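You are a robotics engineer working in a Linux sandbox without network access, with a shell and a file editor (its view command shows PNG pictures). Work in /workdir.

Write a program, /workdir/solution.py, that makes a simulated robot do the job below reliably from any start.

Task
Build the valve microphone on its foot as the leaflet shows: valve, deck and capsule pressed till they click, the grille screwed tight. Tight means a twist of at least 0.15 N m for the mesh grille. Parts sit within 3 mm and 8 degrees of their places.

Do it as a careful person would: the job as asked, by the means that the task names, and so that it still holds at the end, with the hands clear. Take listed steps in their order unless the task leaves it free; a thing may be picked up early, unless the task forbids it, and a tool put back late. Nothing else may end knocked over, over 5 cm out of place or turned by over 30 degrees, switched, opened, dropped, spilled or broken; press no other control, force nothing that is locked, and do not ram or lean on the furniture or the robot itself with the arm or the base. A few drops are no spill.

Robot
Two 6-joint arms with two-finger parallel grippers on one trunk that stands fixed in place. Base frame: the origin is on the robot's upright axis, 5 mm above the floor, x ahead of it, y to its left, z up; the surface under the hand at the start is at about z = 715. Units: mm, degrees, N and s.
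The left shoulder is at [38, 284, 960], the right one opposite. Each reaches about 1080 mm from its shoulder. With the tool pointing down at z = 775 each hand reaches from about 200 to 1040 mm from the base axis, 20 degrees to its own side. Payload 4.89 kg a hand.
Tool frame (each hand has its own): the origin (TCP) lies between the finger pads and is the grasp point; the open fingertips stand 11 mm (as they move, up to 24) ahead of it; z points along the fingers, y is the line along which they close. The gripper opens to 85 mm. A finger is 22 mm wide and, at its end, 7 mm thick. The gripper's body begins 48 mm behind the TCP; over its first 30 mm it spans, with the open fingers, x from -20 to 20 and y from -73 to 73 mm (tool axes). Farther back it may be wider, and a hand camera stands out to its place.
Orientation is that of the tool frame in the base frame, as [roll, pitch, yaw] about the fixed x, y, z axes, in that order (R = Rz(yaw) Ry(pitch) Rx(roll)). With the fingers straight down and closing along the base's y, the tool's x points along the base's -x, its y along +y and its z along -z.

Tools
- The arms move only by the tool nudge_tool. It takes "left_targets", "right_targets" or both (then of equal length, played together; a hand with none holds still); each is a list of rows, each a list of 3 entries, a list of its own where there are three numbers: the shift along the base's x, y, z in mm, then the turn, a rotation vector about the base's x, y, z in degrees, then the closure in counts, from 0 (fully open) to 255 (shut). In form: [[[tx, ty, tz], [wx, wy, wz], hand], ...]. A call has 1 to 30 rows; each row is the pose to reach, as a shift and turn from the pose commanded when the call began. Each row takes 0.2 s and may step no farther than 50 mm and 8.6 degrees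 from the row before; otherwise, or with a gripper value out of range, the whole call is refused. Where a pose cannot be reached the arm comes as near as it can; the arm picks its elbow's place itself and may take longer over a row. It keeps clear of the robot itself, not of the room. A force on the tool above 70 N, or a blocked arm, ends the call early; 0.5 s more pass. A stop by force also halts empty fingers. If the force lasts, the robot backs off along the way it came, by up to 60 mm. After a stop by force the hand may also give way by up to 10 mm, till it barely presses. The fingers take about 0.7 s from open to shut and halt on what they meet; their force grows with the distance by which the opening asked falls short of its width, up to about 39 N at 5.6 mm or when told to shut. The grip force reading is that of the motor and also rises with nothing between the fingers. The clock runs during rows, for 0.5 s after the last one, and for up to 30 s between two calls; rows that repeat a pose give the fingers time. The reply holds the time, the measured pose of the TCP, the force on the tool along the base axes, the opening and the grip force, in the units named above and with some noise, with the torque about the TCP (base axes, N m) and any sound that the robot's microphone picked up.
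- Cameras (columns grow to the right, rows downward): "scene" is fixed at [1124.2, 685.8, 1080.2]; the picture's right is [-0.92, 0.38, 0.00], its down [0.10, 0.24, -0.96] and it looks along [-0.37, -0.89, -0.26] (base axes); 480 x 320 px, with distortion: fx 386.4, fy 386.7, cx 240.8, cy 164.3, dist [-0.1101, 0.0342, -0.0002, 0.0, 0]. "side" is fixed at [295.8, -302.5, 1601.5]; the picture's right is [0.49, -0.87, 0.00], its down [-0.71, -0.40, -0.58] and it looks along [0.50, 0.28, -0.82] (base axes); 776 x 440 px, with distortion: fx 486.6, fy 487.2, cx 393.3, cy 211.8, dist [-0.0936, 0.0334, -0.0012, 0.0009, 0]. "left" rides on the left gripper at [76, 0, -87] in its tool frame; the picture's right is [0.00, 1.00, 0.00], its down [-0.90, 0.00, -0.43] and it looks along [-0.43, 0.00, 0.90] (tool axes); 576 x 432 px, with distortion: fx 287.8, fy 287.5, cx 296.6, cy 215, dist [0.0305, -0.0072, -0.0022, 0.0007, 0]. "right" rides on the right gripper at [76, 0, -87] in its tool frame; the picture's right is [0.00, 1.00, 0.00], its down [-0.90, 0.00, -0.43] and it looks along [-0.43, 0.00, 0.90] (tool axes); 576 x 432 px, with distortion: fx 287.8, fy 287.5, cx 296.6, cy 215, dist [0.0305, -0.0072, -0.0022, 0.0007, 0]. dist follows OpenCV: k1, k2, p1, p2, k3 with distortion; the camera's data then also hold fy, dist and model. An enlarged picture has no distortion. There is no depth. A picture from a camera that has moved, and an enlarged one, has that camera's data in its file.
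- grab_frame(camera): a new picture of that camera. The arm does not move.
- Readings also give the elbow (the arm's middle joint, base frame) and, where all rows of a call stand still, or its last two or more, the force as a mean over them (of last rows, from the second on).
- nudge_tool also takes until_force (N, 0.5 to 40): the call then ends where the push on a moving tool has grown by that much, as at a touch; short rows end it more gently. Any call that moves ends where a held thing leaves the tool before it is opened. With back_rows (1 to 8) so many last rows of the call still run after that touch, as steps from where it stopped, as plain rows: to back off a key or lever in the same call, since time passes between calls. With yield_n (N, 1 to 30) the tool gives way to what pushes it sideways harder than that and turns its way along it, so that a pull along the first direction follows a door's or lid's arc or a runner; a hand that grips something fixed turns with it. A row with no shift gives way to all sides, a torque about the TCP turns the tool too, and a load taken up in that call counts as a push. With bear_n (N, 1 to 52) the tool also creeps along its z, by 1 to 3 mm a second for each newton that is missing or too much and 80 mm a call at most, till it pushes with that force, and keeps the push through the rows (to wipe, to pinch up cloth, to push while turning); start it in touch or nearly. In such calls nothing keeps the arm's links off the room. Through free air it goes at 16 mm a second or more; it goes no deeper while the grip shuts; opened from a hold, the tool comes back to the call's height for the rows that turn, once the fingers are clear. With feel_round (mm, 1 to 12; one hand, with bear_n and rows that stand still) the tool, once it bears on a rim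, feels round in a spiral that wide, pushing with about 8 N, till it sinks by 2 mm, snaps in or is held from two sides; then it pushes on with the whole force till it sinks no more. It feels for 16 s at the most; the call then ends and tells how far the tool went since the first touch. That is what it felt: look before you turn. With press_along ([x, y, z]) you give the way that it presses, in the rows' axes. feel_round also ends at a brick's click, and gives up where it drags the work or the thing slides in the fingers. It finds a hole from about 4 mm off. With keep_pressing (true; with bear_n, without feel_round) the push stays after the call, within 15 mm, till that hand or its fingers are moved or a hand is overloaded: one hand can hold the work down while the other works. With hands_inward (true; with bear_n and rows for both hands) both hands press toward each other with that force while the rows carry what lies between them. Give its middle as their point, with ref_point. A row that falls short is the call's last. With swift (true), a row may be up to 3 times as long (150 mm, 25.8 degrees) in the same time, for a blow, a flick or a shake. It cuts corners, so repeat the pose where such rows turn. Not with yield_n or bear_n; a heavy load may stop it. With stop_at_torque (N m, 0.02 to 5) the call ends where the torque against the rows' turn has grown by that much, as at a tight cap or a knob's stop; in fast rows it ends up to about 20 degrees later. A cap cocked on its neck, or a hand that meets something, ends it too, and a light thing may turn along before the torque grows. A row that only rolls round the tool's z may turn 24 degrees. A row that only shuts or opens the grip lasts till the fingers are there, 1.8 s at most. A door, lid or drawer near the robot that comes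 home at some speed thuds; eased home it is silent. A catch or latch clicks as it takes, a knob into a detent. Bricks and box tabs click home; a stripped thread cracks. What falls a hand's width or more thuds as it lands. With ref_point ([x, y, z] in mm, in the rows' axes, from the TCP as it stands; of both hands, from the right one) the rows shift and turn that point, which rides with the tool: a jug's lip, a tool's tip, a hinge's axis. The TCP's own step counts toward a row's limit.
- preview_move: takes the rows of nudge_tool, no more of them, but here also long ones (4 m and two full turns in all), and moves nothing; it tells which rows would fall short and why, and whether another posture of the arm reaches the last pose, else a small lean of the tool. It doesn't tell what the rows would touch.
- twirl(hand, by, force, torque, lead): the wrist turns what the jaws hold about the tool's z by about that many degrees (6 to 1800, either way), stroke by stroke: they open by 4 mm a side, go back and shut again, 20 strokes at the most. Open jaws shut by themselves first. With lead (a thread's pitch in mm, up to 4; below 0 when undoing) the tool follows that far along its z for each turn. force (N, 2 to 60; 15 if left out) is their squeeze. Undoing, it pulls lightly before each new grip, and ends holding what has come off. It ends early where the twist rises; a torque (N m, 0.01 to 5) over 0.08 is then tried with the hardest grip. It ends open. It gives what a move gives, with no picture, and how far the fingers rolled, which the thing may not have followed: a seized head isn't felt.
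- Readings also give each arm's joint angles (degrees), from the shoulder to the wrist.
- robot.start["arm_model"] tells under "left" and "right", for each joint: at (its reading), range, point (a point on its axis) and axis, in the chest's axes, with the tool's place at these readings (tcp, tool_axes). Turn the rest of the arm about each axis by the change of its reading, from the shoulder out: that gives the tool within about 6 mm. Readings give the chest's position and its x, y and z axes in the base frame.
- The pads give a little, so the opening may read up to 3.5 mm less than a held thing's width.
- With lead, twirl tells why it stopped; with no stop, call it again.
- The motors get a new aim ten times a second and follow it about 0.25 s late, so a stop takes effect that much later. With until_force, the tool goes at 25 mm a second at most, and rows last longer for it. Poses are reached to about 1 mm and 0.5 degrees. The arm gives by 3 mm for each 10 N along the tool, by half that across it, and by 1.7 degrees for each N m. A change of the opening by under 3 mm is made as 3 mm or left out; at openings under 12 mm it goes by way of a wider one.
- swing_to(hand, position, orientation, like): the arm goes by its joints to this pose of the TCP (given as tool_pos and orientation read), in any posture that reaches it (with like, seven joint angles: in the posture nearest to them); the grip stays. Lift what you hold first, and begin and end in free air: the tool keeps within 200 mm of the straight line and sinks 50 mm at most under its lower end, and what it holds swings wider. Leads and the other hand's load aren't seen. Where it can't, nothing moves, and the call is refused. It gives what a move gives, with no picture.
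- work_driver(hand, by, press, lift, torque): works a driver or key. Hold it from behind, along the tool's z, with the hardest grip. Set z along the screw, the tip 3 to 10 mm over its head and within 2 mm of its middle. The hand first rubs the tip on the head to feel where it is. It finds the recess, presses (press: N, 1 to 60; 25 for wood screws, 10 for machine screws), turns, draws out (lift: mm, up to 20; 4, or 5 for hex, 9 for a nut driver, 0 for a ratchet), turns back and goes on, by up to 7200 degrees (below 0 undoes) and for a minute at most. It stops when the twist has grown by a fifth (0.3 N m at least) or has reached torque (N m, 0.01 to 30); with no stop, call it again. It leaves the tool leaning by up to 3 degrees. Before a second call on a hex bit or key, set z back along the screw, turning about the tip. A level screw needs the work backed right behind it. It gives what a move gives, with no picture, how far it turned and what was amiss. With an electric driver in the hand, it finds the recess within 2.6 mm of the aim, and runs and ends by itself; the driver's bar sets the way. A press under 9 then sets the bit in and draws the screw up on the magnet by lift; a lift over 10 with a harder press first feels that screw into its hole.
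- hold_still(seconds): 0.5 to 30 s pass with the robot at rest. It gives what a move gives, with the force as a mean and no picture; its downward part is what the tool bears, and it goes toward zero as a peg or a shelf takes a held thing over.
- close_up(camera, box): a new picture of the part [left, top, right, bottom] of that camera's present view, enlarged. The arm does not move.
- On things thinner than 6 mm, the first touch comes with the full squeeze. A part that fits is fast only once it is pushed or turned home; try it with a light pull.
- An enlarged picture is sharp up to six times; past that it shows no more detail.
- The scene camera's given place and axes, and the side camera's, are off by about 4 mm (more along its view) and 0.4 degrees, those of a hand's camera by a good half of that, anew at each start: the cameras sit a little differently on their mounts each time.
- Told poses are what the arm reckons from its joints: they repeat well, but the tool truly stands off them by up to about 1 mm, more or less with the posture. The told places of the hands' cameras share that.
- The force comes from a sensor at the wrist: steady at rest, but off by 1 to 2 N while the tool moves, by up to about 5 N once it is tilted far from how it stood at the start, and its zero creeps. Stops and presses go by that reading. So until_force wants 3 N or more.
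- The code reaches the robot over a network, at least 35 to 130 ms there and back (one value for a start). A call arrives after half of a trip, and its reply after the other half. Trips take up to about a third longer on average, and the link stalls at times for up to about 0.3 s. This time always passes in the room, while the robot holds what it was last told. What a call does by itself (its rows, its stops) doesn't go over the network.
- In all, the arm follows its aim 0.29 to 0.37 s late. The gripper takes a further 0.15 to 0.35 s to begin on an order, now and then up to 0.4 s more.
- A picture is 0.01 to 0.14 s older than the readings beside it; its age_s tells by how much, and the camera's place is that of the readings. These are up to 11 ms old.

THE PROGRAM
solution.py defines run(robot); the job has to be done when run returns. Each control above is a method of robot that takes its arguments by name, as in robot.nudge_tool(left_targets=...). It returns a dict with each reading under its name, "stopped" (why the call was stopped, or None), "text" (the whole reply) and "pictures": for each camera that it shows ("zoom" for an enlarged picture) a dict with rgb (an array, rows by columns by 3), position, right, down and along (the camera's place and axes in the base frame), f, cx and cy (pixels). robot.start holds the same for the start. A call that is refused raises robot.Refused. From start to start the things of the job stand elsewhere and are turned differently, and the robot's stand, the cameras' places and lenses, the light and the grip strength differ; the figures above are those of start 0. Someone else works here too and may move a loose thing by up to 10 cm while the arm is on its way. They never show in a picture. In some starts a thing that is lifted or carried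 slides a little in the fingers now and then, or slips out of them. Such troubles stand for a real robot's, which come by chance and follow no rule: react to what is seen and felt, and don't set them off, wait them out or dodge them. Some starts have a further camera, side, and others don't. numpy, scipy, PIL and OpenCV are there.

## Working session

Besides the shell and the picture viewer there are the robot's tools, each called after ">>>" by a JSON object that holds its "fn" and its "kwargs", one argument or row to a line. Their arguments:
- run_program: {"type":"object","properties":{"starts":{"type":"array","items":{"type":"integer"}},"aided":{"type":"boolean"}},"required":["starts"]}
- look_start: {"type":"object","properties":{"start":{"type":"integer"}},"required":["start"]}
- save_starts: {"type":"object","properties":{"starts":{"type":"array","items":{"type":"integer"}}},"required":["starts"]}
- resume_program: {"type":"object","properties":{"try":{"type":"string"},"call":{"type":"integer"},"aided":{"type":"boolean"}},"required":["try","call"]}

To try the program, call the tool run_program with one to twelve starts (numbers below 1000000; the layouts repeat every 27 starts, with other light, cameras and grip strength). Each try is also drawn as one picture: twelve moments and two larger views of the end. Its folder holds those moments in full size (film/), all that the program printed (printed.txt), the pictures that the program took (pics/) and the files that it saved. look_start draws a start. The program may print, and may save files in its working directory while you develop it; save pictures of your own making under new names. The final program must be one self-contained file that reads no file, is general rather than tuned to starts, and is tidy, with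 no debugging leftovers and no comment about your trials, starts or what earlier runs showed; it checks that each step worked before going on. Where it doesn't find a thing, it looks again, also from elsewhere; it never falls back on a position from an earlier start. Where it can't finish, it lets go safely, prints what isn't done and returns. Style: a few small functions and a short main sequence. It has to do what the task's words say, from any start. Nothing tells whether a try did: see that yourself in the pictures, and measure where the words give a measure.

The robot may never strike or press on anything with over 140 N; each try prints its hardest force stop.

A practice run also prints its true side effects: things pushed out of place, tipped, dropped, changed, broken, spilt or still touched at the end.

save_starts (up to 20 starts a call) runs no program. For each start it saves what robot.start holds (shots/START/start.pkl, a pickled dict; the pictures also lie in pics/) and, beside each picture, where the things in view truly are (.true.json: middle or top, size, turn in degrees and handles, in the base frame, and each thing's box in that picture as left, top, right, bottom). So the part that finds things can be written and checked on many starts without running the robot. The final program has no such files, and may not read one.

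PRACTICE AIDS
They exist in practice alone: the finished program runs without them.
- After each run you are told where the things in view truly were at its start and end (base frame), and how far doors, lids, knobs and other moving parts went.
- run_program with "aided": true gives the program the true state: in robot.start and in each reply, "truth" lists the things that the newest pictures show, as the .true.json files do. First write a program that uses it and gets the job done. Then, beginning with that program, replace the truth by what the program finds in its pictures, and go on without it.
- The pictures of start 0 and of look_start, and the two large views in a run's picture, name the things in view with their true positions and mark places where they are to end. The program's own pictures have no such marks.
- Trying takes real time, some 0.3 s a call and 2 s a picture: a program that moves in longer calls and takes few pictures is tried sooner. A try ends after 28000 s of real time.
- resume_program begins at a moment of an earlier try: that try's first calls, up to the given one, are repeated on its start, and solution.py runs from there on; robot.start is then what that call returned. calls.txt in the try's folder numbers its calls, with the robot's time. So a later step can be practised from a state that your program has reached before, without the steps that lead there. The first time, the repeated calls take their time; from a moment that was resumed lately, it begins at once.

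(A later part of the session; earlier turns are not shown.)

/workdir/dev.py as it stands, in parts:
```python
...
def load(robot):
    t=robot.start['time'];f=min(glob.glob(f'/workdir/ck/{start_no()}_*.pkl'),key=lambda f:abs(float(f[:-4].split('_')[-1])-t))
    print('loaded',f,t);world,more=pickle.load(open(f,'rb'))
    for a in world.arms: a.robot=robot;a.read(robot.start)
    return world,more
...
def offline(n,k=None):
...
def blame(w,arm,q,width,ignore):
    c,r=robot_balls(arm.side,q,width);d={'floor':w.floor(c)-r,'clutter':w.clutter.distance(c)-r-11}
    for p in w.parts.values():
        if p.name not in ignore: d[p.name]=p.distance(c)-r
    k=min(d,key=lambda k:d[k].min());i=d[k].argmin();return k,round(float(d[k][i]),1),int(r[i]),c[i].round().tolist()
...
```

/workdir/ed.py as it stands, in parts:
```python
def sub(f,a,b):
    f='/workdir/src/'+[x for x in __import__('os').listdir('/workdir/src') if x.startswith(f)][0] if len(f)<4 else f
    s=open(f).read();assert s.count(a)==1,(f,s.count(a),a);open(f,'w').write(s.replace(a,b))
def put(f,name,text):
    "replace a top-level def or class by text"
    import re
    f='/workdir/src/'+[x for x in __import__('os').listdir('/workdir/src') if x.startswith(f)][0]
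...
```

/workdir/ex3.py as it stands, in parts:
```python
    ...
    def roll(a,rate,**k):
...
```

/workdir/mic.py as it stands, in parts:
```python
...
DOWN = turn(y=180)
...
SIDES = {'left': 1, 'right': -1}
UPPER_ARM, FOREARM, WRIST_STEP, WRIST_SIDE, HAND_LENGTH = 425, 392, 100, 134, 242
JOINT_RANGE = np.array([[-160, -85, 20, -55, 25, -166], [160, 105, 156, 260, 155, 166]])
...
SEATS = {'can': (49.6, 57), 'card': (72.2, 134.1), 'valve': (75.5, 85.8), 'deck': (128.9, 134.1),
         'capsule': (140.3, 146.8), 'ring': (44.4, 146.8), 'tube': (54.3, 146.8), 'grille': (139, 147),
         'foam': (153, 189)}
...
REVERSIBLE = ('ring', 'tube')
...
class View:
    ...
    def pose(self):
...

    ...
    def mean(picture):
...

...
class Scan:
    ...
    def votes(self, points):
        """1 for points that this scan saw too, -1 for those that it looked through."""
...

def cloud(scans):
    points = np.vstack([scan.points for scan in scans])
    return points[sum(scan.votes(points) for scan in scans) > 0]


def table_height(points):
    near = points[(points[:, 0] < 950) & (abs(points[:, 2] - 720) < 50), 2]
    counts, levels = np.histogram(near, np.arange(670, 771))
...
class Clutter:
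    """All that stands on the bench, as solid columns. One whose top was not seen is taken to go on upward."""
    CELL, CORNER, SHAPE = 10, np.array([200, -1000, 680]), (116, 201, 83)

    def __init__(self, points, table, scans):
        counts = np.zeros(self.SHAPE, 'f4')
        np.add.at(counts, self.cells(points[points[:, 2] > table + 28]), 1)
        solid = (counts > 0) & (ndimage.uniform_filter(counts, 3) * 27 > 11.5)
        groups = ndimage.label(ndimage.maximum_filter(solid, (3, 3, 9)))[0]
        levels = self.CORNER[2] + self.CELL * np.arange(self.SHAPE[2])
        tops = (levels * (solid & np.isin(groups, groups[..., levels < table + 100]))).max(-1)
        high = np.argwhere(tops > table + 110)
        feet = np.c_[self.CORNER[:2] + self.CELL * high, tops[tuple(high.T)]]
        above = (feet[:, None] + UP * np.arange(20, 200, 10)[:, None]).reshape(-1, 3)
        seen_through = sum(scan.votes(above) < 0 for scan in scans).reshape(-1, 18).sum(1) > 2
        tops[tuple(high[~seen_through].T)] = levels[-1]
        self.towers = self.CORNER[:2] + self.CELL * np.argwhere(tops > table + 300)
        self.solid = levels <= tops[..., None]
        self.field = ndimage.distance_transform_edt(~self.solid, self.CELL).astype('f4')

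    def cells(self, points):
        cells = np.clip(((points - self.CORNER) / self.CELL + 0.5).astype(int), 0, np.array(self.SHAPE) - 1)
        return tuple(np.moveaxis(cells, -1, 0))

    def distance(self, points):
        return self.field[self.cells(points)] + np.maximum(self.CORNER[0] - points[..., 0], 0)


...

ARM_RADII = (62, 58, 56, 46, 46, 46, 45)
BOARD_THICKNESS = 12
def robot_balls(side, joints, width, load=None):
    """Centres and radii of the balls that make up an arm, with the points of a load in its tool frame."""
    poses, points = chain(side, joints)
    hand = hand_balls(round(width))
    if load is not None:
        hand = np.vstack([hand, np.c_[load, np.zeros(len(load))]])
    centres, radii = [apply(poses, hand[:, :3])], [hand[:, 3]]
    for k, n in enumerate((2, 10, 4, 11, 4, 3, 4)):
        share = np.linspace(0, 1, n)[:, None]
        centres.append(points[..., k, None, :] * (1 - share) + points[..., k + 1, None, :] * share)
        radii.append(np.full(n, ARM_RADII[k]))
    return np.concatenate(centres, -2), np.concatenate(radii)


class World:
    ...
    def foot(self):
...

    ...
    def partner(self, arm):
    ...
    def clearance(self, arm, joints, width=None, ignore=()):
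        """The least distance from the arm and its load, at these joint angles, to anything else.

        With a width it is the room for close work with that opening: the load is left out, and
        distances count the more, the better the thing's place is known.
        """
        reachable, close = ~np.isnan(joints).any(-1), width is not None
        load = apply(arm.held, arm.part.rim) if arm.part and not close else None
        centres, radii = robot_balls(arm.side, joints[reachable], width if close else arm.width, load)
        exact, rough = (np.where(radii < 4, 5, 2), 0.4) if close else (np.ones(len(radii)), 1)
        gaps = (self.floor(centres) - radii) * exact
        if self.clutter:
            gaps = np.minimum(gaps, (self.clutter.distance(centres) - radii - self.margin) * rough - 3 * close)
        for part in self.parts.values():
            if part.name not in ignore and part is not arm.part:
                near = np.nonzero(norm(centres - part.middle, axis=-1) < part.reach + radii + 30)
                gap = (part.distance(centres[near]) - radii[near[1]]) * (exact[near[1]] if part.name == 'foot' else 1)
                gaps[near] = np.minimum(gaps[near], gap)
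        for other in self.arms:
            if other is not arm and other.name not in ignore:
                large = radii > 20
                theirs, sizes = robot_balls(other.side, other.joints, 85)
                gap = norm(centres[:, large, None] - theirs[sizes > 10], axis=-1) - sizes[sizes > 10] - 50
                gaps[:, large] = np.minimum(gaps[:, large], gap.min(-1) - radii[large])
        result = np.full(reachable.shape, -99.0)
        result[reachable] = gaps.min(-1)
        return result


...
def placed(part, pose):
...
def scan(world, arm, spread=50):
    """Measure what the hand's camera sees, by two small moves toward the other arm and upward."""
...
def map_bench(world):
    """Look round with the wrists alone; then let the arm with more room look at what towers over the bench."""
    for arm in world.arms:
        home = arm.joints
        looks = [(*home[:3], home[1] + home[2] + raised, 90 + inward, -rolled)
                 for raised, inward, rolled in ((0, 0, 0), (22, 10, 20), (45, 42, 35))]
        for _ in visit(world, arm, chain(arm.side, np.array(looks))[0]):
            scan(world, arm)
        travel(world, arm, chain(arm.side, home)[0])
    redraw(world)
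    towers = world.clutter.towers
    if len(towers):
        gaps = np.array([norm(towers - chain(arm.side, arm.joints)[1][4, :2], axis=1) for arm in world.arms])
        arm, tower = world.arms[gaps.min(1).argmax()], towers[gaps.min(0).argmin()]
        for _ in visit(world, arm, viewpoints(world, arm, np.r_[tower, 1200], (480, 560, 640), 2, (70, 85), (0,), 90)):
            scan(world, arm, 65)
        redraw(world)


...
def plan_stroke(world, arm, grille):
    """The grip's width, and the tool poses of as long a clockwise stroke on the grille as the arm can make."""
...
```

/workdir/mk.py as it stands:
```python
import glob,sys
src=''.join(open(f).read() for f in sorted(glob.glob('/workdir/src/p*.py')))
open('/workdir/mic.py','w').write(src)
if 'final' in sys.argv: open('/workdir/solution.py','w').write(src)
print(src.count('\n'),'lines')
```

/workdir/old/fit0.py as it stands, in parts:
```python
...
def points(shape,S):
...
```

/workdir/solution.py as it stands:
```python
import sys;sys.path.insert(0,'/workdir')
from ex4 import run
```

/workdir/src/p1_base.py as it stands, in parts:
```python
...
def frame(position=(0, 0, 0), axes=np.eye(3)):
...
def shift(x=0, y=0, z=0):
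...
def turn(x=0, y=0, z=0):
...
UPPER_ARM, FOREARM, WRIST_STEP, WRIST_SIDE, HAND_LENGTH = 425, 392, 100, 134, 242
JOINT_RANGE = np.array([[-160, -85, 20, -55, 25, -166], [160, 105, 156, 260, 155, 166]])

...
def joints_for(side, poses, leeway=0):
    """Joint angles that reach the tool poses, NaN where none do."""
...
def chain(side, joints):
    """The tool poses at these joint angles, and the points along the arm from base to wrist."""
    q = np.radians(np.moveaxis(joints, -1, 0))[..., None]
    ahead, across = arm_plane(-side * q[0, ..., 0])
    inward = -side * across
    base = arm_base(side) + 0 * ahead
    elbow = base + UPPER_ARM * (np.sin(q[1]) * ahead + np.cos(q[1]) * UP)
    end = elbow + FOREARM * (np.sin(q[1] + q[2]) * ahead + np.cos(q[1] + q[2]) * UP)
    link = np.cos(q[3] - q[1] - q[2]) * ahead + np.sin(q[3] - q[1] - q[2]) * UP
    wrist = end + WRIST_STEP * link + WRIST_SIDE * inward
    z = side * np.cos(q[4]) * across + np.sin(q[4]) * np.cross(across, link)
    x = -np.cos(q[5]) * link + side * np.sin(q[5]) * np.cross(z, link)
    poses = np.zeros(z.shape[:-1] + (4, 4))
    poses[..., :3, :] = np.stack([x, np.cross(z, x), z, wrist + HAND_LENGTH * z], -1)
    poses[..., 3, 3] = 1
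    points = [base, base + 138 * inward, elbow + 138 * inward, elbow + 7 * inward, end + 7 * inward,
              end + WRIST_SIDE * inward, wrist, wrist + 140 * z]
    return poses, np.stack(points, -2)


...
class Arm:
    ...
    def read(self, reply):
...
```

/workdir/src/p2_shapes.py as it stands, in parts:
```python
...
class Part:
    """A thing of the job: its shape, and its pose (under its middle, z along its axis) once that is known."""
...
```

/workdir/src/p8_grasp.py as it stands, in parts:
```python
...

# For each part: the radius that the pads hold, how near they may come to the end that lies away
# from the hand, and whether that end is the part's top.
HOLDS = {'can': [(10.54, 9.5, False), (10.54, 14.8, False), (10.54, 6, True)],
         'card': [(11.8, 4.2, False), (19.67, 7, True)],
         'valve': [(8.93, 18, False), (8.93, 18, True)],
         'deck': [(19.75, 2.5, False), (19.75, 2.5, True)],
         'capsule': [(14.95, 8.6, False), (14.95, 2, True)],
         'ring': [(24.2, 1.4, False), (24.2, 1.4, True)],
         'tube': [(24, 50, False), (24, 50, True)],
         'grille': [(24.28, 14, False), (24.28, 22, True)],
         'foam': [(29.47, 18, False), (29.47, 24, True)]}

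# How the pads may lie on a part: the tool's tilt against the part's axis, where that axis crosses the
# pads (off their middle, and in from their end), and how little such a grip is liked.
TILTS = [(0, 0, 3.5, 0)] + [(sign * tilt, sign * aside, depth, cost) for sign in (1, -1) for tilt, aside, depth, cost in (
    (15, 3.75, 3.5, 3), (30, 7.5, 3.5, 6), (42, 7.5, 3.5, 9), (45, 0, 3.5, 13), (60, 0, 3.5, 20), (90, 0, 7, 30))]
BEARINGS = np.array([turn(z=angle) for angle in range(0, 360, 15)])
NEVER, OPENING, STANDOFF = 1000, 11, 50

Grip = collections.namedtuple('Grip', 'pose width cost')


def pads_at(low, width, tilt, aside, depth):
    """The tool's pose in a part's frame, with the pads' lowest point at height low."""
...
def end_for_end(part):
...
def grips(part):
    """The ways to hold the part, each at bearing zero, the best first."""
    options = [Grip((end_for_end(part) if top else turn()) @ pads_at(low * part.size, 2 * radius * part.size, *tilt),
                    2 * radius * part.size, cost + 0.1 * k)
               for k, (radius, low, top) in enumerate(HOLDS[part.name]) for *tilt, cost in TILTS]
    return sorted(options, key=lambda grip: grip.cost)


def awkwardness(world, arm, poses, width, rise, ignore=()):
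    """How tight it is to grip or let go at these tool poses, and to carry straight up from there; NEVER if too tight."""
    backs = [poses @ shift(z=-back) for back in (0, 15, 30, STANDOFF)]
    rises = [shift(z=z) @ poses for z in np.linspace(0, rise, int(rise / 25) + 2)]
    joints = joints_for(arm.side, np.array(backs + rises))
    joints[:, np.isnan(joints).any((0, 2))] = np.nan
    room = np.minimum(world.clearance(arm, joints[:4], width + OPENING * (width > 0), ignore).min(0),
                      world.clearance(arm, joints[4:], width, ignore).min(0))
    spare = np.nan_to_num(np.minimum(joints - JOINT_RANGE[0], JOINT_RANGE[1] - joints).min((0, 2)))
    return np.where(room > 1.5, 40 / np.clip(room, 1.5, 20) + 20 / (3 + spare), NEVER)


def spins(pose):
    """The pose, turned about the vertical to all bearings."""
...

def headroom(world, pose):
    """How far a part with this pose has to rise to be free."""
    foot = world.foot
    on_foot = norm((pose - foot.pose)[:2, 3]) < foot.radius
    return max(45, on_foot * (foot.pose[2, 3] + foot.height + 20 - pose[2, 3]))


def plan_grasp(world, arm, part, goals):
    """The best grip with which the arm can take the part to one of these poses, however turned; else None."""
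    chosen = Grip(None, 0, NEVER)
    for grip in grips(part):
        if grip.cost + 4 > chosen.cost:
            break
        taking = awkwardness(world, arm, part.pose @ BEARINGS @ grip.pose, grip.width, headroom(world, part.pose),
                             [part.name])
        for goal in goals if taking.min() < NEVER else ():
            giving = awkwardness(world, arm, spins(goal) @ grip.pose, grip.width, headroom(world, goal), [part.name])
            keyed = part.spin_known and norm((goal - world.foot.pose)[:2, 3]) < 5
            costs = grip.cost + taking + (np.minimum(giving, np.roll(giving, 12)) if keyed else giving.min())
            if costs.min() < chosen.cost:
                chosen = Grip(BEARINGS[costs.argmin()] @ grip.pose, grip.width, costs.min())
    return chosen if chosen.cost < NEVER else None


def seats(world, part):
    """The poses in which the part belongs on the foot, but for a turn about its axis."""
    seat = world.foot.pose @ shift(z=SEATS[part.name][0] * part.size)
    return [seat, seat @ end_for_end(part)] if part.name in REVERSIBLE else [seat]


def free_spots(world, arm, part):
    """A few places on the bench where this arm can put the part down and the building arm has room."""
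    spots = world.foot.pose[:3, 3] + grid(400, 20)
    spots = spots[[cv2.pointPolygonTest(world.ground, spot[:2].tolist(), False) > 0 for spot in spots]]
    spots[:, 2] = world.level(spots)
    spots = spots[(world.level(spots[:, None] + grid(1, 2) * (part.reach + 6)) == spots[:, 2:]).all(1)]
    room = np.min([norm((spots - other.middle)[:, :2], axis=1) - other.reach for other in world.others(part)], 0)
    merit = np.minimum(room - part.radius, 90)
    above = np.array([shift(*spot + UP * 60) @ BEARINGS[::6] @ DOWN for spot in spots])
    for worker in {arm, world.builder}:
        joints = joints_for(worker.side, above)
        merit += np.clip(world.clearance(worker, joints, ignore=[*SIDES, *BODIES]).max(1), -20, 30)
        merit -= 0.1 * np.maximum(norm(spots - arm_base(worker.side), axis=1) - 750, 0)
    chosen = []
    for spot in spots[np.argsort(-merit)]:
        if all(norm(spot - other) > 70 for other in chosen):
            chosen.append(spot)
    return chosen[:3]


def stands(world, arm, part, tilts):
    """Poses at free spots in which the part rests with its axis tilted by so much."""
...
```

View /workdir/v/a.png

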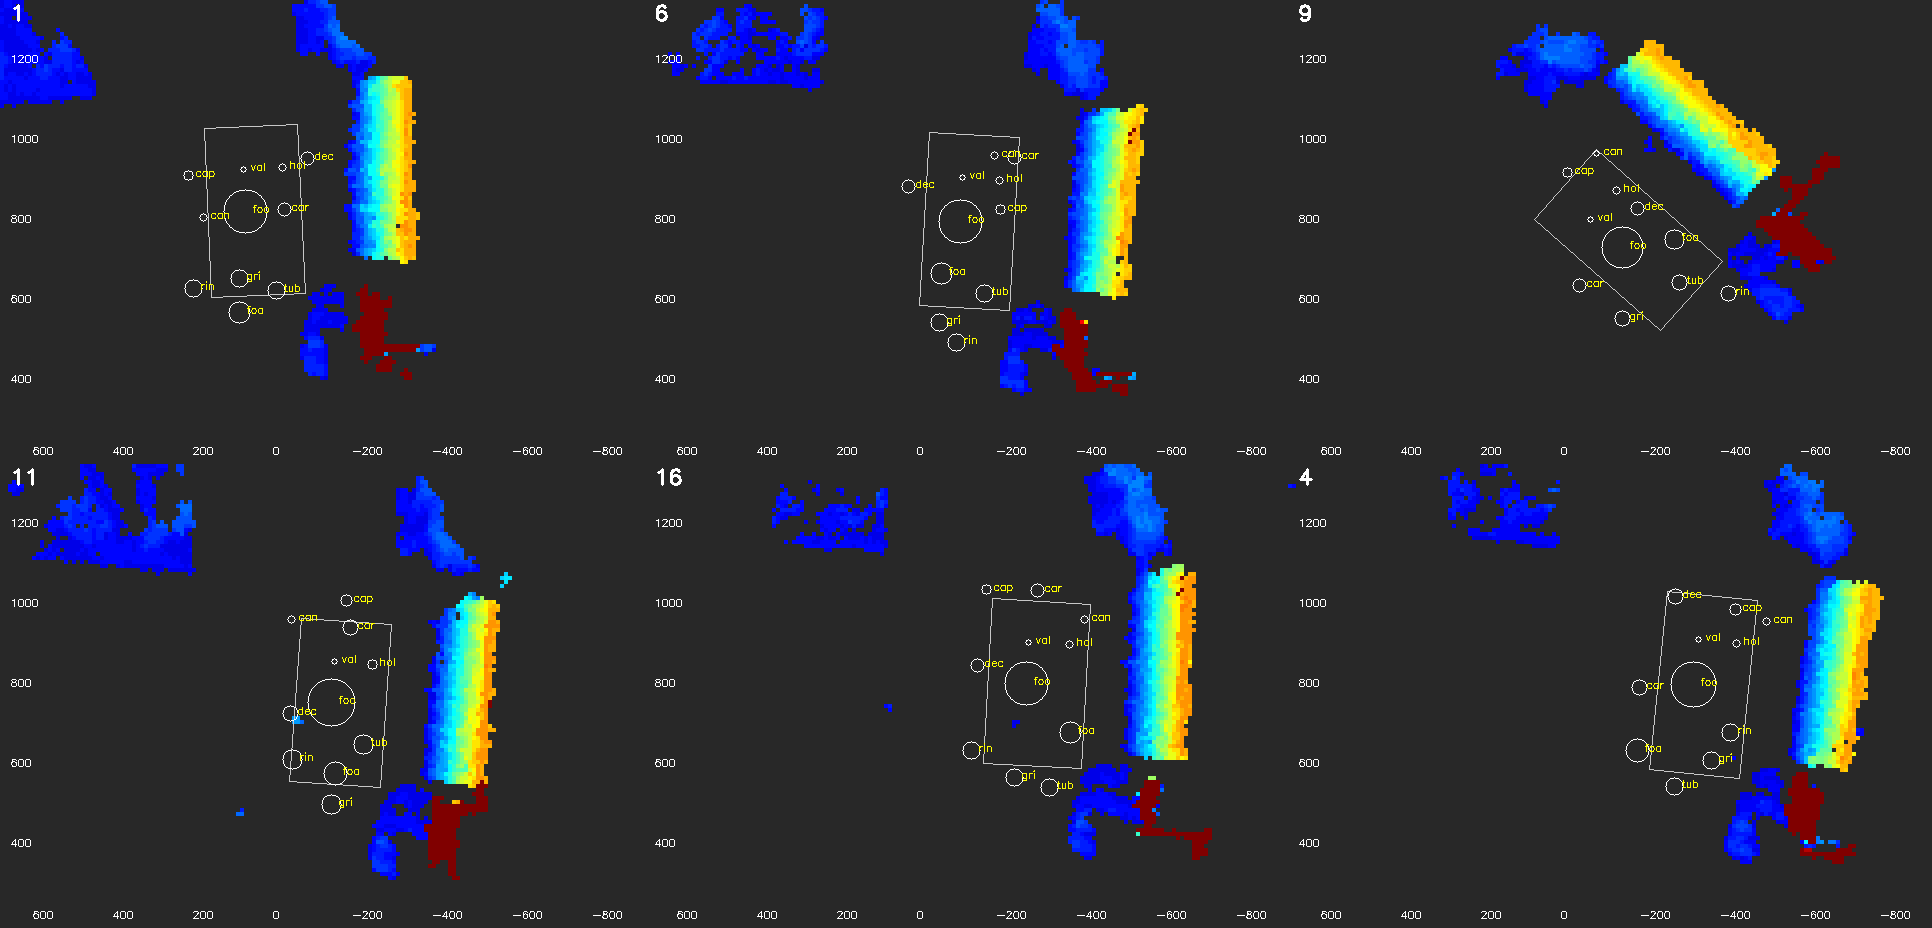

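```bash
cd /workdir && python3 t10.py 1:deck 6:can 6:card 9:capsule 11:can 11:card 11:capsule 16:capsule 2>&1 | sed -E 's/\.0//g' | cut -c1-140; python3 - <<'E'
import pickle
s=pickle.load(open('/workdir/shots/1/start.pkl','rb'))
print([j['range'] for j in s['arm_model']['left']['joints']] if 'joints' in s['arm_model']['left'] else s['arm_model']['left'])
E
```

```text
1:deck [958. -65. 734.] axis [-01  01  1.  ] [1020, 965]
  
     left
     29
     (('foot', -9.2, 45, [878, 105, 844]), 60, [10, 87, 32, 165, 135, 145])
     (('floor', -9.3, 3, [973, -41, 733]), 30, [19, 82, 24, 136, 98, -14])
  
     right
     69
     (('clutter', -57, 56, [446, -242, 1053]), 15, [12, 77, 26, 117, 97, -28])
     (('clutter', -57, 56, [446, -242, 1053]), 15, [12, 77, 26, 117, 97, 152])
6:can [ 966. -172.  753.] axis [ 01 -03  1.  ] [1082, 939]
   left 0
  
     right
     174
     (('foot', -20.9, 45, [819, -62, 881]), 58, [18, 77, 48, 167, 46, 38])
     (('foot', -20.9, 45, [819, -62, 881]), 58, [18, 77, 48, 167, 46, -142])
6:card [ 962. -221.  749.] axis [ 07 -09  0.99] [1106, 923]
   left 0
  
     right
     87
     (('clutter', -30.9, 56, [455, -296, 1058]), 53, [16, 77, 42, 145, 41, 57])
     (('clutter', -30.9, 56, [455, -296, 1058]), 53, [16, 77, 42, 145, 41, -123])
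9:capsule [924.   7. 725.] axis [0.66 0.75 0.  ] [957, 963]
  
     left
     50
     (('floor', 1.8, 3, [909, 23, 716]), 15, [15, 76, 30, 120, 96, 64])
     (('floor', 1.8, 3, [909, 23, 716]), 15, [15, 76, 30, 120, 96, -116])
  
     right
     56
     (('floor', 2.5, 3, [898, 13, 726]), 30, [14, 70, 50, 146, 107, 149])
     (('floor', 2.5, 3, [898, 13, 726]), 30, [14, 70, 50, 146, 107, -31])
11:can [966. -25. 740.] axis [-07 -1.    01] [1009, 988]
  
     left
     36
     (('floor', -4.3, 3, [950, -25, 727]), 30, [21, 81, 25, 135, 82, -75])
     (('floor', -4.3, 3, [950, -25, 727]), 30, [21, 81, 25, 135, 82, 105])
  
     right
     80
     (('foot', -6, 46, [778, -137, 918]), 30, [18, 75, 38, 141, 79, 109])
     (('foot', -6, 46, [778, -137, 918]), 30, [18, 75, 38, 141, 79, -71])
11:card [ 947. -170.  747.] axis [-01  0.    1.  ] [1065, 921]
  
     left
     5
     (('valve', -1.9, 11, [856, -140, 792]), 60, [19, 91, 21, 168, 120, 161])
     (('clutter', -11.2, 46, [736, -23, 866]), 45, [24, 86, 22, 153, 101, -11])
  
     right
     97
     (('foot', -4.6, 46, [779, -141, 918]), 42, [18, 75, 39, 130, 50, 66])
     (('foot', -4.6, 46, [779, -141, 918]), 42, [18, 75, 39, 130, 50, -114])
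11:capsule [1014. -162.  738.] axis [ 03 -02  1.  ] [1117, 988]
   left 0
  
     right
     51
     (('clutter', -13.1, 56, [466, -307, 1017]), 40, [15, 82, 25, 136, 60, 42])
     (('clutter', -13.1, 56, [466, -307, 1017]), 40, [15, 82, 25, 136, 60, -138])
16:capsule [1042. -152.  737.] axis [04 04 1.  ] [1136, 1018]
   left 0
  
     right
     25
     (('foot', 7.5, 46, [823, -310, 821]), 56, [-2, 82, 38, 165, 129, 148])
     (('clutter', 0.4, 46, [848, -467, 840]), 56, [-4, 87, 24, 142, 140, 129])
{'at': [-10.16, -0.48, 0.0, 107.83, 107.33, 90.01, -10.14], 'range': [[-170.0, 170.0], [-95.0, 112.0], [0.0, 0.0], [2.0, 164.0], [-66.0, 273.0], [-170.0, 170.0], [-175.0, 175.0]], 'point': [[60.0, 420.0, 0.0], [84.4, 284.2, 0.0], [84.4, 284.2, 0.0], [57.7, 412.5, 425.0], [426.0, 478.5, 308.1], [448.4, 353.5, 308.1], [546.8, 371.2, 208.1]], 'axis': [[0.0, 0.0, -1.0], [-0.1765, 0.9843, 0.0], [0.0, 0.0, 0.0], [-0.1765, 0.9843, 0.0], [0.1765, -0.9843, 0.0], [0.9843, 0.1765, -0.0003], [0.0003, -0.0002, 1.0]], 'slides': [False, False, False, False, False, False, False], 'tcp': [546.8, 371.2, 66.0], 'tool_axes': [[-1.0, -0.0005, 0.0003], [-0.0005, 1.0, 0.0002], [-0.0003, 0.0002, -1.0]]}
```

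```bash
cd /workdir && ls shots/6/pics shots/11/pics shots/16/pics | grep png | tr '\n' ' '; python3 - <<'E'
from dev import *
ims=[]
for n in (6,11):
    w=offline(n)
    for s in w.scans[-2:]:
        ims.append((np.sqrt(s.view.rgb[...,::-1]/255)*255).astype('u1'))
    P=cloud(w.scans);P=P[(P[:,0]<700)&(P[:,1]<-150)&(P[:,1]>-700)]
    im=np.zeros_like(ims[-1]);H,W=im.shape[:2]
    for p in P:
        im[int(np.clip((1500-p[2])*.55,0,H-1)),int(np.clip((-150-p[1])*.55,0,W-1))]=(0,255,0)
        im[int(np.clip((1500-p[2])*.55,0,H-1)),int(np.clip(320+(p[0]-220)*.55,0,W-1))]=(0,200,255)
    for z in range(700,1500,100): cv2.putText(im,str(z),(0,int((1500-z)*.55)),0,.35,(255,255,255))
    for y in range(-200,-700,-100): cv2.putText(im,'|%d'%y,(int((-150-y)*.55),10),0,.35,(255,255,255))
    for x in range(300,700,100): cv2.putText(im,'|%d'%x,(int(320+(x-220)*.55),10),0,.35,(255,255,255))
    ims.append(im)
cv2.imwrite('v/a.png',np.vstack([np.hstack(ims[:3]),np.hstack(ims[3:])]))
E
```

```text
000_left.png 000_right.png 000_scene.png 000_side.png 000_left.png 000_right.png 000_scene.png 000_side.png 000_left.png 000_right.png 000_scene.png 000_side.png 
```

View /workdir/v/a.png

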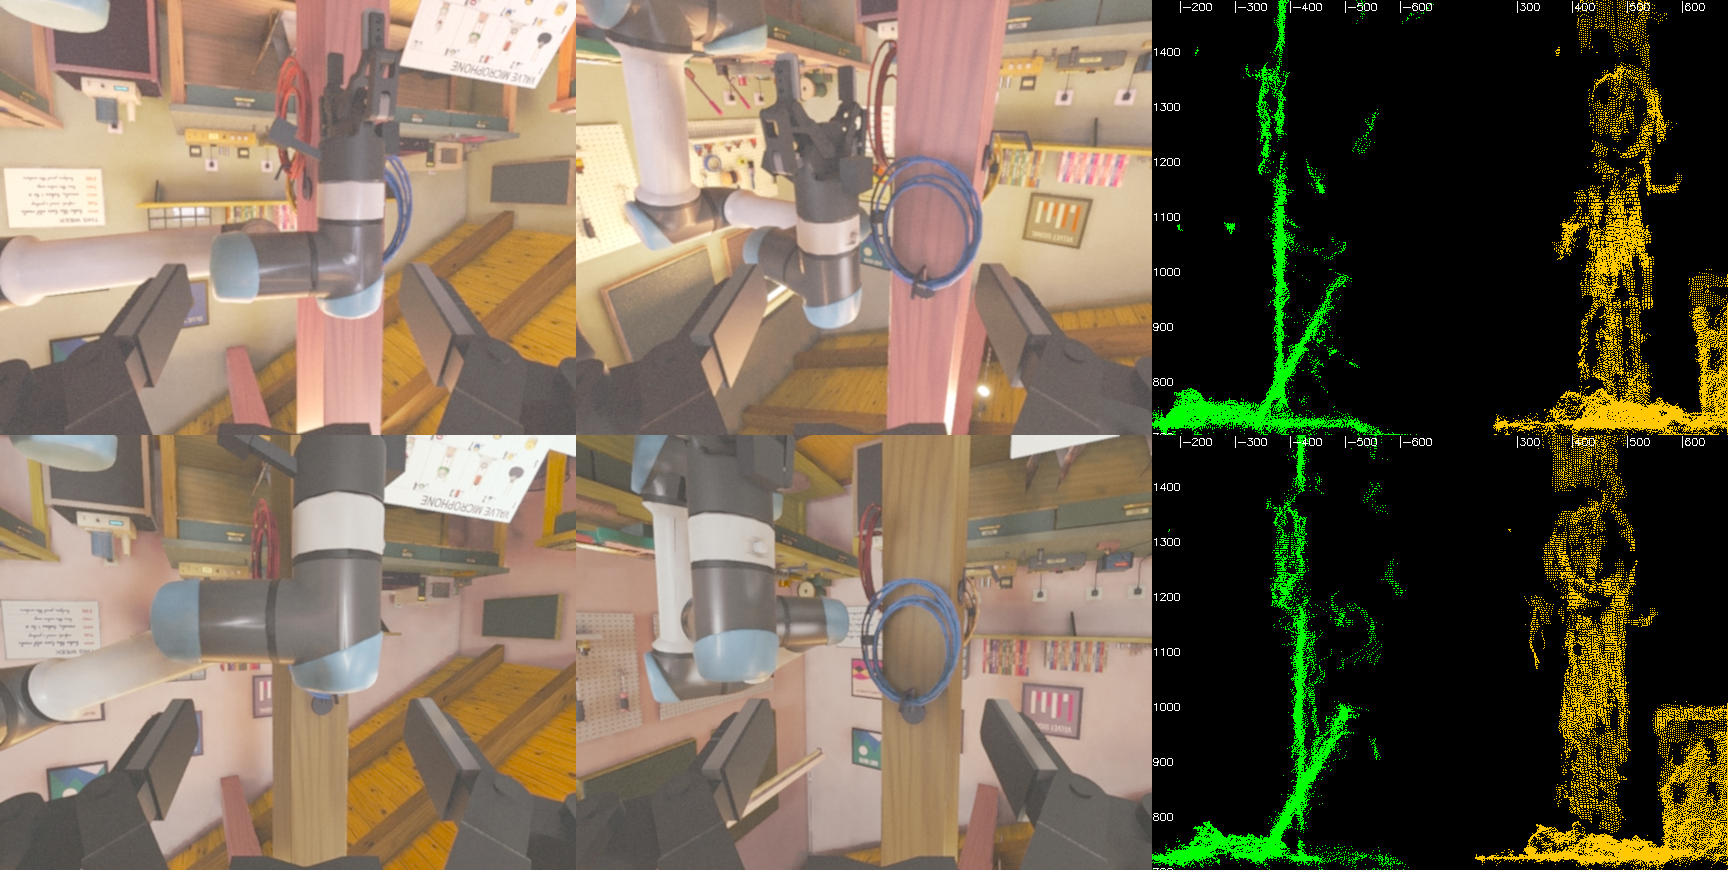

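```bash
cd /workdir && mkdir -p bak/c7 && cp src/*.py bak/c7/ && python3 - <<'E'
from ed import *
sub('p1','[[-160, -85, 20, -55, 25, -166]','[[-160, -85, 15, -55, 25, -166]')
sub('p1','and the points along the arm from base to wrist."""','and the two ends of each of the arm\'s links."""')
sub('p1','''    points = [base, base + 138 * inward, elbow + 138 * inward, elbow + 7 * inward, end + 7 * inward,
              end + WRIST_SIDE * inward, wrist, wrist + 140 * z]
    return poses, np.stack(points, -2)''','''    return poses, [(base + 138 * inward, elbow + 138 * inward), (elbow + 147 * inward, elbow + 27 * inward),
                   (elbow + 7 * inward, end + 7 * inward), (end - 13 * inward, end + WRIST_SIDE * inward),
                   (wrist - 120 * link, wrist), (wrist - 20 * z, wrist + 110 * z)]''')
sub('p5','ARM_RADII = (62, 58, 56, 46, 46, 46, 45)','LINK_RADII = (56, 61, 44, 46, 46, 46)')
sub('p5','poses, points = chain(side, joints)','poses, links = chain(side, joints)')
sub('p5','''    for k, n in enumerate((2, 10, 4, 11, 4, 3, 4)):
        share = np.linspace(0, 1, n)[:, None]
        centres.append(points[..., k, None, :] * (1 - share) + points[..., k + 1, None, :] * share)
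        radii.append(np.full(n, ARM_RADII[k]))
''','''    for ends, radius, count in zip(links, LINK_RADII, (12, 4, 15, 6, 5, 5)):
        centres.append(np.linspace(*ends, count, axis=-2))
        radii.append(np.full(count, radius))
''')
sub('p5','* rough - 3 * close)','* rough - close)')
sub('p7','chain(arm.side, arm.joints)[1][4, :2]','chain(arm.side, arm.joints)[1][2][1][:2]')
sub('p4','''        tops = (levels * (solid & np.isin(groups, groups[..., levels < table + 100]))).max(-1)
''','''        solid &= np.isin(groups, groups[..., levels < table + 100])
        tops, bottoms = (levels * solid).max(-1), levels[solid.argmax(-1)] - 40
''')
sub('p4','''        self.solid = levels <= tops[..., None]
''','''        self.solid = (levels <= tops[..., None]) & (levels >= (bottoms * (bottoms > table + 250))[..., None])
''')
s=open('src/p8_grasp.py').read()
a=s.index('# For each part: the radius');b=s.index('Grip = collections')
s=s[:a]+'''# For each part: the radius that the pads hold, how near they may come to the end that lies away
# from the hand, whether that end is the part's top, and how little such a hold is liked.
HOLDS = {'can': [(10.54, 9.5, False, 0), (10.54, 14.8, False, 1), (10.54, 6, True, 1)],
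         'card': [(11.8, 4.2, False, 0), (11.8, 8.5, False, 15), (19.67, 7, True, 1)],
         'valve': [(8.93, 18, False, 0), (8.93, 18, True, 1)],
         'deck': [(19.75, 2.5, False, 0), (19.75, 8, False, 10), (19.75, 13, False, 25), (19.75, 2.5, True, 1)],
         'capsule': [(14.95, 8.6, False, 0), (14.95, 13, False, 15), (14.95, 2, True, 1)],
         'ring': [(24.2, 1.4, False, 0), (24.2, 1.4, True, 0), (24.2, 5, False, 20), (24.2, 5, True, 20)],
         'tube': [(24, 50, False, 0), (24, 50, True, 0)],
         'grille': [(24.28, 14, False, 0), (24.28, 22, True, 1)],
         'foam': [(29.47, 18, False, 0), (29.47, 24, True, 1)]}

# How the pads may lie on a part: the tool's tilt against the part's axis, where that axis crosses the
# pads (off their middle, and in from their end), and how little such a grip is liked.
TILTS = [(0, 0, 3.5, 0)] + [(sign * tilt, sign * aside, depth, cost) for tilt, aside, depth, cost in (
    (8, 2, 3.5, 1.5), (15, 3.75, 3.5, 3), (22, 5.5, 3.5, 4.5), (30, 7.5, 3.5, 6), (36, 7.5, 3.5, 7.5), (42, 7.5, 3.5, 9),
    (45, 0, 3.5, 13), (52, 7.5, 3.5, 15), (60, 0, 3.5, 20), (75, 0, 4, 25), (90, 0, 7, 30), (90, 0, 3, 35))
    for sign in (1, -1)]
BEARINGS = np.array([turn(z=angle) for angle in np.arange(0, 360, 7.5)])
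HALF_TURN = len(BEARINGS) // 2
NEVER, OPENING, STANDOFF = 1000, 11, 50

'''+s[b:]
open('src/p8_grasp.py','w').write(s)
sub('p8','''                    2 * radius * part.size, cost + 0.1 * k)
               for k, (radius, low, top) in enumerate(HOLDS[part.name]) for *tilt, cost in TILTS]''','''                    2 * radius * part.size, cost + extra)
               for radius, low, top, extra in HOLDS[part.name] for *tilt, cost in TILTS]''')
put('p8','awkwardness','''
def awkwardness(world, arm, poses, width, rise, ignore=(), back=STANDOFF):
    """How tight it is to grip or let go at these tool poses, and to carry straight up from there; NEVER if too tight."""
    backs = [poses @ shift(z=-z) for z in np.linspace(0, back, 4)]
    rises = [shift(z=z) @ poses for z in np.linspace(0, rise, int(rise / 25) + 2)]
    joints = joints_for(arm.side, np.array(backs + rises))
    room = np.where(np.isnan(joints).any((0, 2)), 0, 20.0)
    for k, q in enumerate(joints):
        alive, opened = room > 1.5, k < len(backs) and width > 0
        if alive.any():
            room[alive] = np.minimum(room[alive], world.clearance(arm, q[alive], width + OPENING * opened, ignore))
    spare = np.nan_to_num(np.minimum(joints - JOINT_RANGE[0], JOINT_RANGE[1] - joints).min((0, 2)))
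    lean = 1 + poses[:, 2, 2]
    return np.where(room > 1.5, 40 / np.maximum(room, 1.5) + 30 / (3 + spare) + 30 * lean ** 2, NEVER)
''')
put('p8','plan_grasp','''
def plan_grasp(world, arm, part, goals):
    """The best grip with which the arm can take the part to one of these poses, however turned; else None."""
    chosen, outlooks = Grip(None, 0, NEVER), [outlook(world, part, spins(goal)) for goal in goals]
    for grip in grips(part):
        if grip.cost + 4 + np.min(outlooks) > chosen.cost:
            break
        taking = grip.cost + awkwardness(world, arm, part.pose @ BEARINGS @ grip.pose, grip.width,
                                         headroom(world, part.pose), [part.name])
        for goal, later in zip(goals, outlooks):
            if taking.min() + later.min() + 2 > chosen.cost:
                continue
            giving = later + awkwardness(world, arm, spins(goal) @ grip.pose, grip.width, headroom(world, goal), [part.name])
            keyed = part.spin_known and on_foot(world, goal)
            costs = taking + (np.minimum(giving, np.roll(giving, HALF_TURN)) if keyed else giving.min())
            if costs.min() < chosen.cost:
                chosen = Grip(BEARINGS[costs.argmin()] @ grip.pose, grip.width, costs.min())
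    return chosen if chosen.cost < NEVER else None


def outlook(world, part, poses):
    """How awkward it would be to take the part up again from these poses, by its top, and to set it upright."""
    if abs(poses[0, 2, 2]) > 0.3:
        return np.zeros(len(poses))
    radius, low, *_ = np.multiply(HOLDS[part.name][0], part.size)
    ends = [turn(), end_for_end(part)][:1 + (part.name in REVERSIBLE)]
    return np.min([awkwardness(world, world.builder, poses @ end @ turn(z=spin) @ pads_at(low, 2 * radius, tilt, 0, 3.5),
                               2 * radius, 45, [part.name, *SIDES])
                   for end in ends for spin in (0, 180) for tilt in (45, -45)], 0).clip(0, 100)
''')
put('p8','headroom','''
def on_foot(world, pose):
    return norm((pose - world.foot.pose)[:2, 3]) < world.foot.radius


def headroom(world, pose):
    """How far a part with this pose has to rise to be free."""
    return max(45, on_foot(world, pose) * (world.foot.pose[2, 3] + world.foot.height + 20 - pose[2, 3]))
''')
sub('p8','BEARINGS[::6] @ DOWN','BEARINGS[::12] @ DOWN')
E
python3 mk.py; cat > t9.py <<'E'
import sys,time
from dev import *
cv2.setNumThreads(1)
def desc(part,g):
    if not g: return '-'
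    z=g.pose[:3,2];return '%d/%d(%.0f)'%(round(np.degrees(np.arccos(-z[2]*.999999)))*np.sign(-g.pose[2,0]+1e-9),round(np.degrees(np.arccos(-(part.pose@g.pose)[2,2]*.999999))),g.cost)
for n in map(int,sys.argv[1:]):
    w=offline(n);t=time.time();b=w.builder;h=w.partner(b);b.pose=frame((300,b.side*350,1200))@DOWN
    out=[];built=()
    for name in SEATS:
        part=w.parts[name];part.spin_known=name=='card'
        g=plan_grasp(w,b,part,seats(w,part));s=name[:4]+' '+desc(part,g)
        if not g:
            for a in (b,h):
                for tl in ((0,),(90,-90)):
                    g=g or plan_grasp(w,a,part,stands(w,a,part,tl))
                    if g: break
                if g: break
            s+=f' {a.name}{tl[0]} '+desc(part,g);q=placed(part,stands(w,a,part,(0,))[0]);s+=' @%s '%q.pose[:2,3].round()+desc(q,plan_grasp(w,b,q,seats(w,q)))
        if name=='grille':
            part.pose=seats(w,part)[0];st=plan_stroke(w,b,part)[1];s+=' stroke %d t%d'%(len(st),np.degrees(np.arccos(-st[0][2,2])))
        out.append(s);built+=(name,);del w.parts[name];w.parts['foot']=Part('foot',w.size,w.foot.pose,built)
    print(n,b.name,' | '.join(out),'%.0fs'%(time.time()-t),flush=True)
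E
export OPENBLAS_NUM_THREADS=1; (python3 t9.py 1 6 9 > o1 2>&1 & python3 t9.py 11 16 2 4 > o2 2>&1; wait); cat o1 o2
```

```text
1594 lines
1 left can 0/4(9) | card 0/0(6) | valv 8/7(9) | deck 30/31(38) | caps 0/0(8) | ring -138/42(26) | tube 180/1(8) | gril 0/1(5) stroke 30 t0 | foam 0/4(7) 7s
6 left can - right90 - @[622. -25.] 8/8(12) | card - right90 - @[622. -25.] 8/8(10) | valv 22/22(17) | deck 8/9(9) | caps 30/25(15) | ring -138/42(24) | tube 30/30(17) | gril -52/38(30) stroke 17 t8 | foam 8/8(9) 8s
9 right can 22/21(13) | card 0/1(5) | valv 0/0(6) | deck 0/1(7) | caps - right90 -105/15(41) @[816.  29.] 0/0(7) | ring -138/42(27) | tube 0/0(8) | gril 0/0(5) stroke 30 t0 | foam 0/0(7) 7s
11 left can - right90 90/23(58) @[599. -63.] 60/60(67) | card - left0 -52/53(57) @[639. -83.] - | valv - left0 22/22(13) @[639. -83.] - | deck 8/33(17) | caps - right90 - @[599. -63.] 8/8(11) | ring -42/42(25) | tube 158/22(16) | gril 15/15(9) stroke 8 t15 | foam 30/30(16) 13s
16 right can 15/15(13) | card 30/30(70) | valv 0/0(6) | deck 0/1(6) | caps 30/27(18) | ring 42/42(22) | tube -138/48(23) | gril 0/1(5) stroke 30 t0 | foam 8/8(9) 7s
2 left can -75/15(62) | card 0/27(6) | valv 0/0(5) | deck 0/3(8) | caps 0/0(9) | ring -42/21(19) | tube 0/0(8) | gril 0/0(5) stroke 30 t0 | foam 0/0(7) 6s
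4 right can 45/44(44) | card 0/2(6) | valv 0/0(6) | deck 22/23(11) | caps -8/10(10) | ring 138/42(24) | tube 180/0(8) | gril 8/8(8) stroke 30 t0 | foam 0/0(6) 5s
```

```bash
cd /workdir && sed -i 's/w.clutter.distance(c)-r-11/w.clutter.distance(c)-r-6.3/' dev.py && python3 t10.py 6:can 6:card 11:capsule 2>&1 | cut -c1-140; python3 - <<'E'
from dev import *
ims=[]
for n in (6,11):
    w=offline(n);c=w.clutter
    P=cloud(w.scans)
    for z0,z1 in ((950,1050),(1050,1150)):
        im=np.zeros((500,500,3),'u1')
        px=lambda p:(int((-200-p[1])*1.25),int((650-p[0])*1.25))
        for i,j in np.argwhere(c.solid[...,(z0-680)//10:(z1-680)//10].any(-1)):
            u,v=px((200+10*i,-1000+10*j));cv2.rectangle(im,(u-6,v-6),(u+6,v+6),(90,40,40),-1)
        for k,s in enumerate(w.scans):
            Q=s.points[sum(t.votes(s.points) for t in w.scans)>0]
            for p in Q[(Q[:,2]>z0)&(Q[:,2]<z1)]: cv2.circle(im,px(p),1,(0,255,0) if k<3 else (0,100,255) if k<6 else (0,255,255),-1)
        for y in range(-250,-600,-50): cv2.putText(im,'|%d'%y,(px((0,y))[0],10),0,.35,(255,255,255))
        for x in range(300,650,50): cv2.putText(im,'_%d'%x,(0,px((x,0))[1]),0,.35,(255,255,255))
        ims.append(im)
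    if n==11:
        for k,s in enumerate(w.scans):
            Q=s.points[(norm(s.points[:,:2]-(715,-40),axis=1)<30)&(s.points[:,2]>w.table+28)]
            if len(Q): print(k,len(Q),Q.min(0),Q.max(0),[int(t.votes(Q).sum()) for t in w.scans])
cv2.imwrite('v/a.png',np.hstack(ims))
E
```

```text
6:can [ 966. -172.  753.] axis [ 0.01 -0.03  1.  ] [1082, 939]
  
     left
     5
     (('foot', -8.6, 14, [862.0, -74.0, 755.0]), 58, [21.0, 92.0, 15.0, 164.0, 109.0, -14.0])
     (('foot', -23.5, 46, [840.0, -78.0, 859.0]), 58, [23.0, 92.0, 17.0, 167.0, 101.0, -8.0])
  
     right
     640
     (('clutter', -5.6, 44, [457.0, -277.0, 1011.0]), 49, [19.0, 83.0, 21.0, 118.0, 41.0, 73.0])
     (('clutter', -5.6, 44, [457.0, -277.0, 1011.0]), 49, [19.0, 83.0, 21.0, 118.0, 41.0, -107.0])
6:card [ 962. -221.  749.] axis [ 0.07 -0.09  0.99] [1106, 923]
   left 0
  
     right
     700
     (('clutter', -14.2, 44, [463.0, -287.0, 991.0]), 54, [17.0, 86.0, 17.0, 108.0, 36.0, -99.0])
     (('foot', -14.9, 46, [799.0, -80.0, 901.0]), 54, [17.0, 86.0, 17.0, 108.0, 36.0, -99.0])
11:capsule [1014. -162.  738.] axis [ 0.03 -0.02  1.  ] [1117, 988]
   left 0
  
     right
     344
     (('clutter', -6.5, 61, [464.0, -295.0, 1011.0]), 34, [14.0, 83.0, 20.0, 128.0, 65.0, 43.0])
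     (('clutter', -6.5, 61, [464.0, -295.0, 1011.0]), 34, [14.0, 83.0, 20.0, 128.0, 65.0, -137.0])
0 45 [712.28 -50.5  790.36] [720.4  -30.13 834.27] [42, -15, 0, 0, -11, 0, 0, 0]
```

View /workdir/v/a.png

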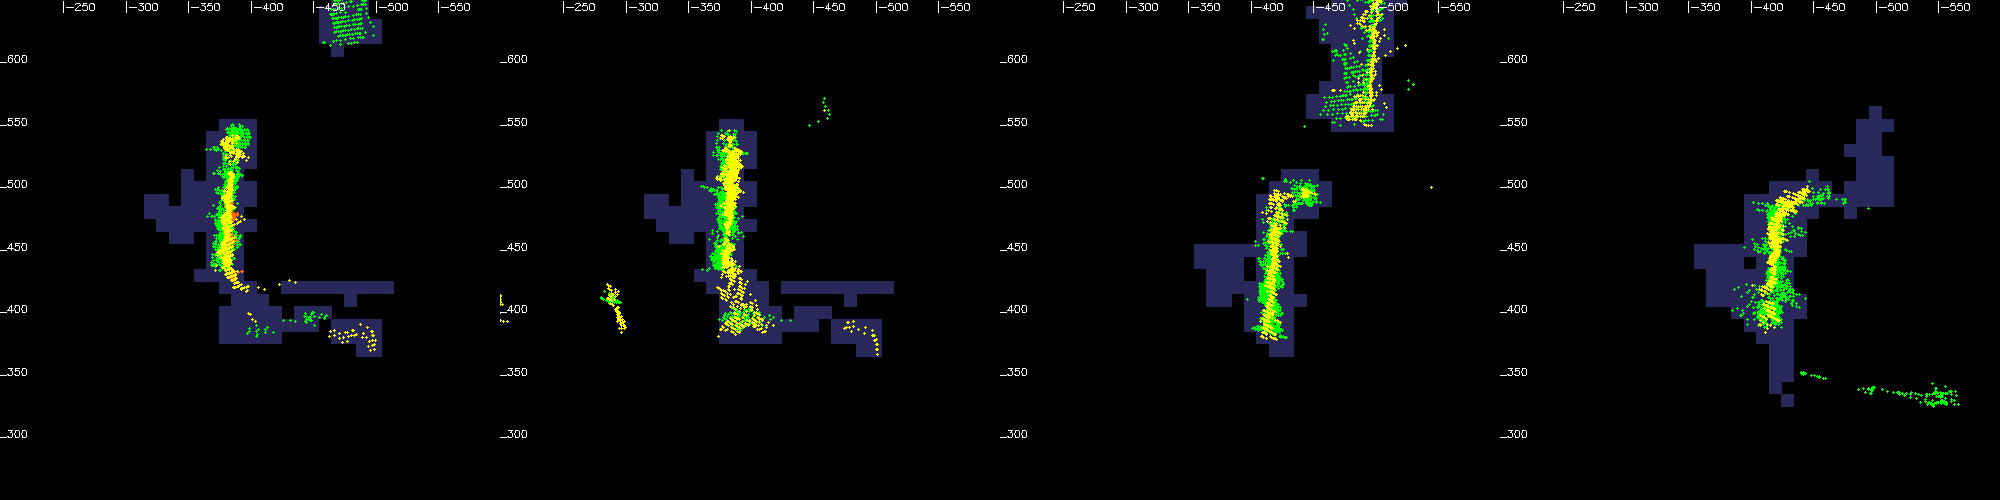

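```bash
cd /workdir && python3 - <<'E'
from ed import *
put('p4','cloud','''
def cloud(scans):
    """The points that, like their neighbours, no other scan contradicts."""
    points = np.vstack([scan.points for scan in scans])
    votes = sum(scan.votes(points) for scan in scans)
    return points[(votes > 0) & (votes[cKDTree(points).query(points, 30)[1]].mean(1) > 0.7)]
''')
sub('p4','"""All that stands on the bench, as solid columns. One whose top was not seen is taken to go on upward."""','"""All that stands on the bench, as solid cells. A tall thing whose top was not seen is taken to go on upward."""')
sub('p4','(3, 3, 9)','(5, 5, 9)')
sub('p4','''        tops, bottoms = (levels * solid).max(-1), levels[solid.argmax(-1)] - 40
''','''        tops = (levels * solid).max(-1)
''')
sub('p4','''        tops[tuple(high[~seen_through].T)] = levels[-1]
''','''        open_ended = tuple(high[~seen_through].T)
        solid[open_ended] |= levels > tops[open_ended][:, None]
        tops[open_ended] = levels[-1]
''')
sub('p4','''        self.solid = (levels <= tops[..., None]) & (levels >= (bottoms * (bottoms > table + 250))[..., None])
''','''        bridged = ndimage.minimum_filter1d(ndimage.maximum_filter1d(solid | (levels < table), 31), 23)
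        self.solid = bridged & (levels <= tops[..., None])
''')
E
python3 mk.py; export OPENBLAS_NUM_THREADS=1; (python3 t9.py 6 > o1 2>&1 & python3 t9.py 11 16 > o2 2>&1; wait); cat o1 o2; python3 t10.py 6:can 6:card 11:capsule 2>&1 | cut -c1-140
```

```text
1599 lines
6 left can - right0 42/40(22) @[ 542. -105.] 8/8(11) | card - right0 -45/39(35) @[ 542. -105.] 8/8(12) | valv 22/22(17) | deck 8/9(9) | caps 30/25(15) | ring -138/42(24) | tube 30/30(17) | gril -52/38(30) stroke 17 t8 | foam 8/8(9) 9s
11 left can - right0 -75/21(84) @[599. -63.] 60/60(65) | card 45/46(44) | valv - left0 22/22(11) @[639. -83.] - | deck 8/19(9) | caps - right0 22/20(36) @[599. -63.] 8/8(11) | ring 42/42(23) | tube 158/22(16) | gril 15/15(9) stroke 8 t15 | foam 30/30(16) 10s
16 right can 15/15(13) | card 30/30(70) | valv 0/0(6) | deck 0/1(6) | caps 30/27(18) | ring 42/42(22) | tube -138/48(23) | gril 0/1(5) stroke 30 t0 | foam 8/8(9) 7s
6:can [ 966. -172.  753.] axis [ 0.01 -0.03  1.  ] [1082, 939]
  
     left
     5
     (('foot', -8.6, 14, [862.0, -74.0, 755.0]), 58, [21.0, 92.0, 15.0, 164.0, 109.0, -14.0])
     (('foot', -23.5, 46, [840.0, -78.0, 859.0]), 58, [23.0, 92.0, 17.0, 167.0, 101.0, -8.0])
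  
     right
     640
     (('floor', 14.4, 3, [947.0, -177.0, 761.0]), 42, [18.0, 81.0, 22.0, 115.0, 48.0, 73.0])
     (('floor', 14.4, 3, [947.0, -177.0, 761.0]), 42, [18.0, 81.0, 22.0, 115.0, 48.0, -107.0])
6:card [ 962. -221.  749.] axis [ 0.07 -0.09  0.99] [1106, 923]
   left 0
  
     right
     700
     (('floor', 8.2, 3, [979.0, -208.0, 755.0]), 39, [14.0, 81.0, 19.0, 105.0, 51.0, -101.0])
     (('floor', 7.5, 3, [981.0, -213.0, 754.0]), 46, [16.0, 83.0, 18.0, 107.0, 44.0, -100.0])
11:capsule [1014. -162.  738.] axis [ 0.03 -0.02  1.  ] [1117, 988]
   left 0
  
     right
     344
     (('foot', 12.5, 46, [801.0, -131.0, 933.0]), 28, [12.0, 81.0, 21.0, 125.0, 73.0, 36.0])
     (('foot', 12.5, 46, [801.0, -131.0, 933.0]), 28, [12.0, 81.0, 21.0, 125.0, 73.0, -144.0])
```

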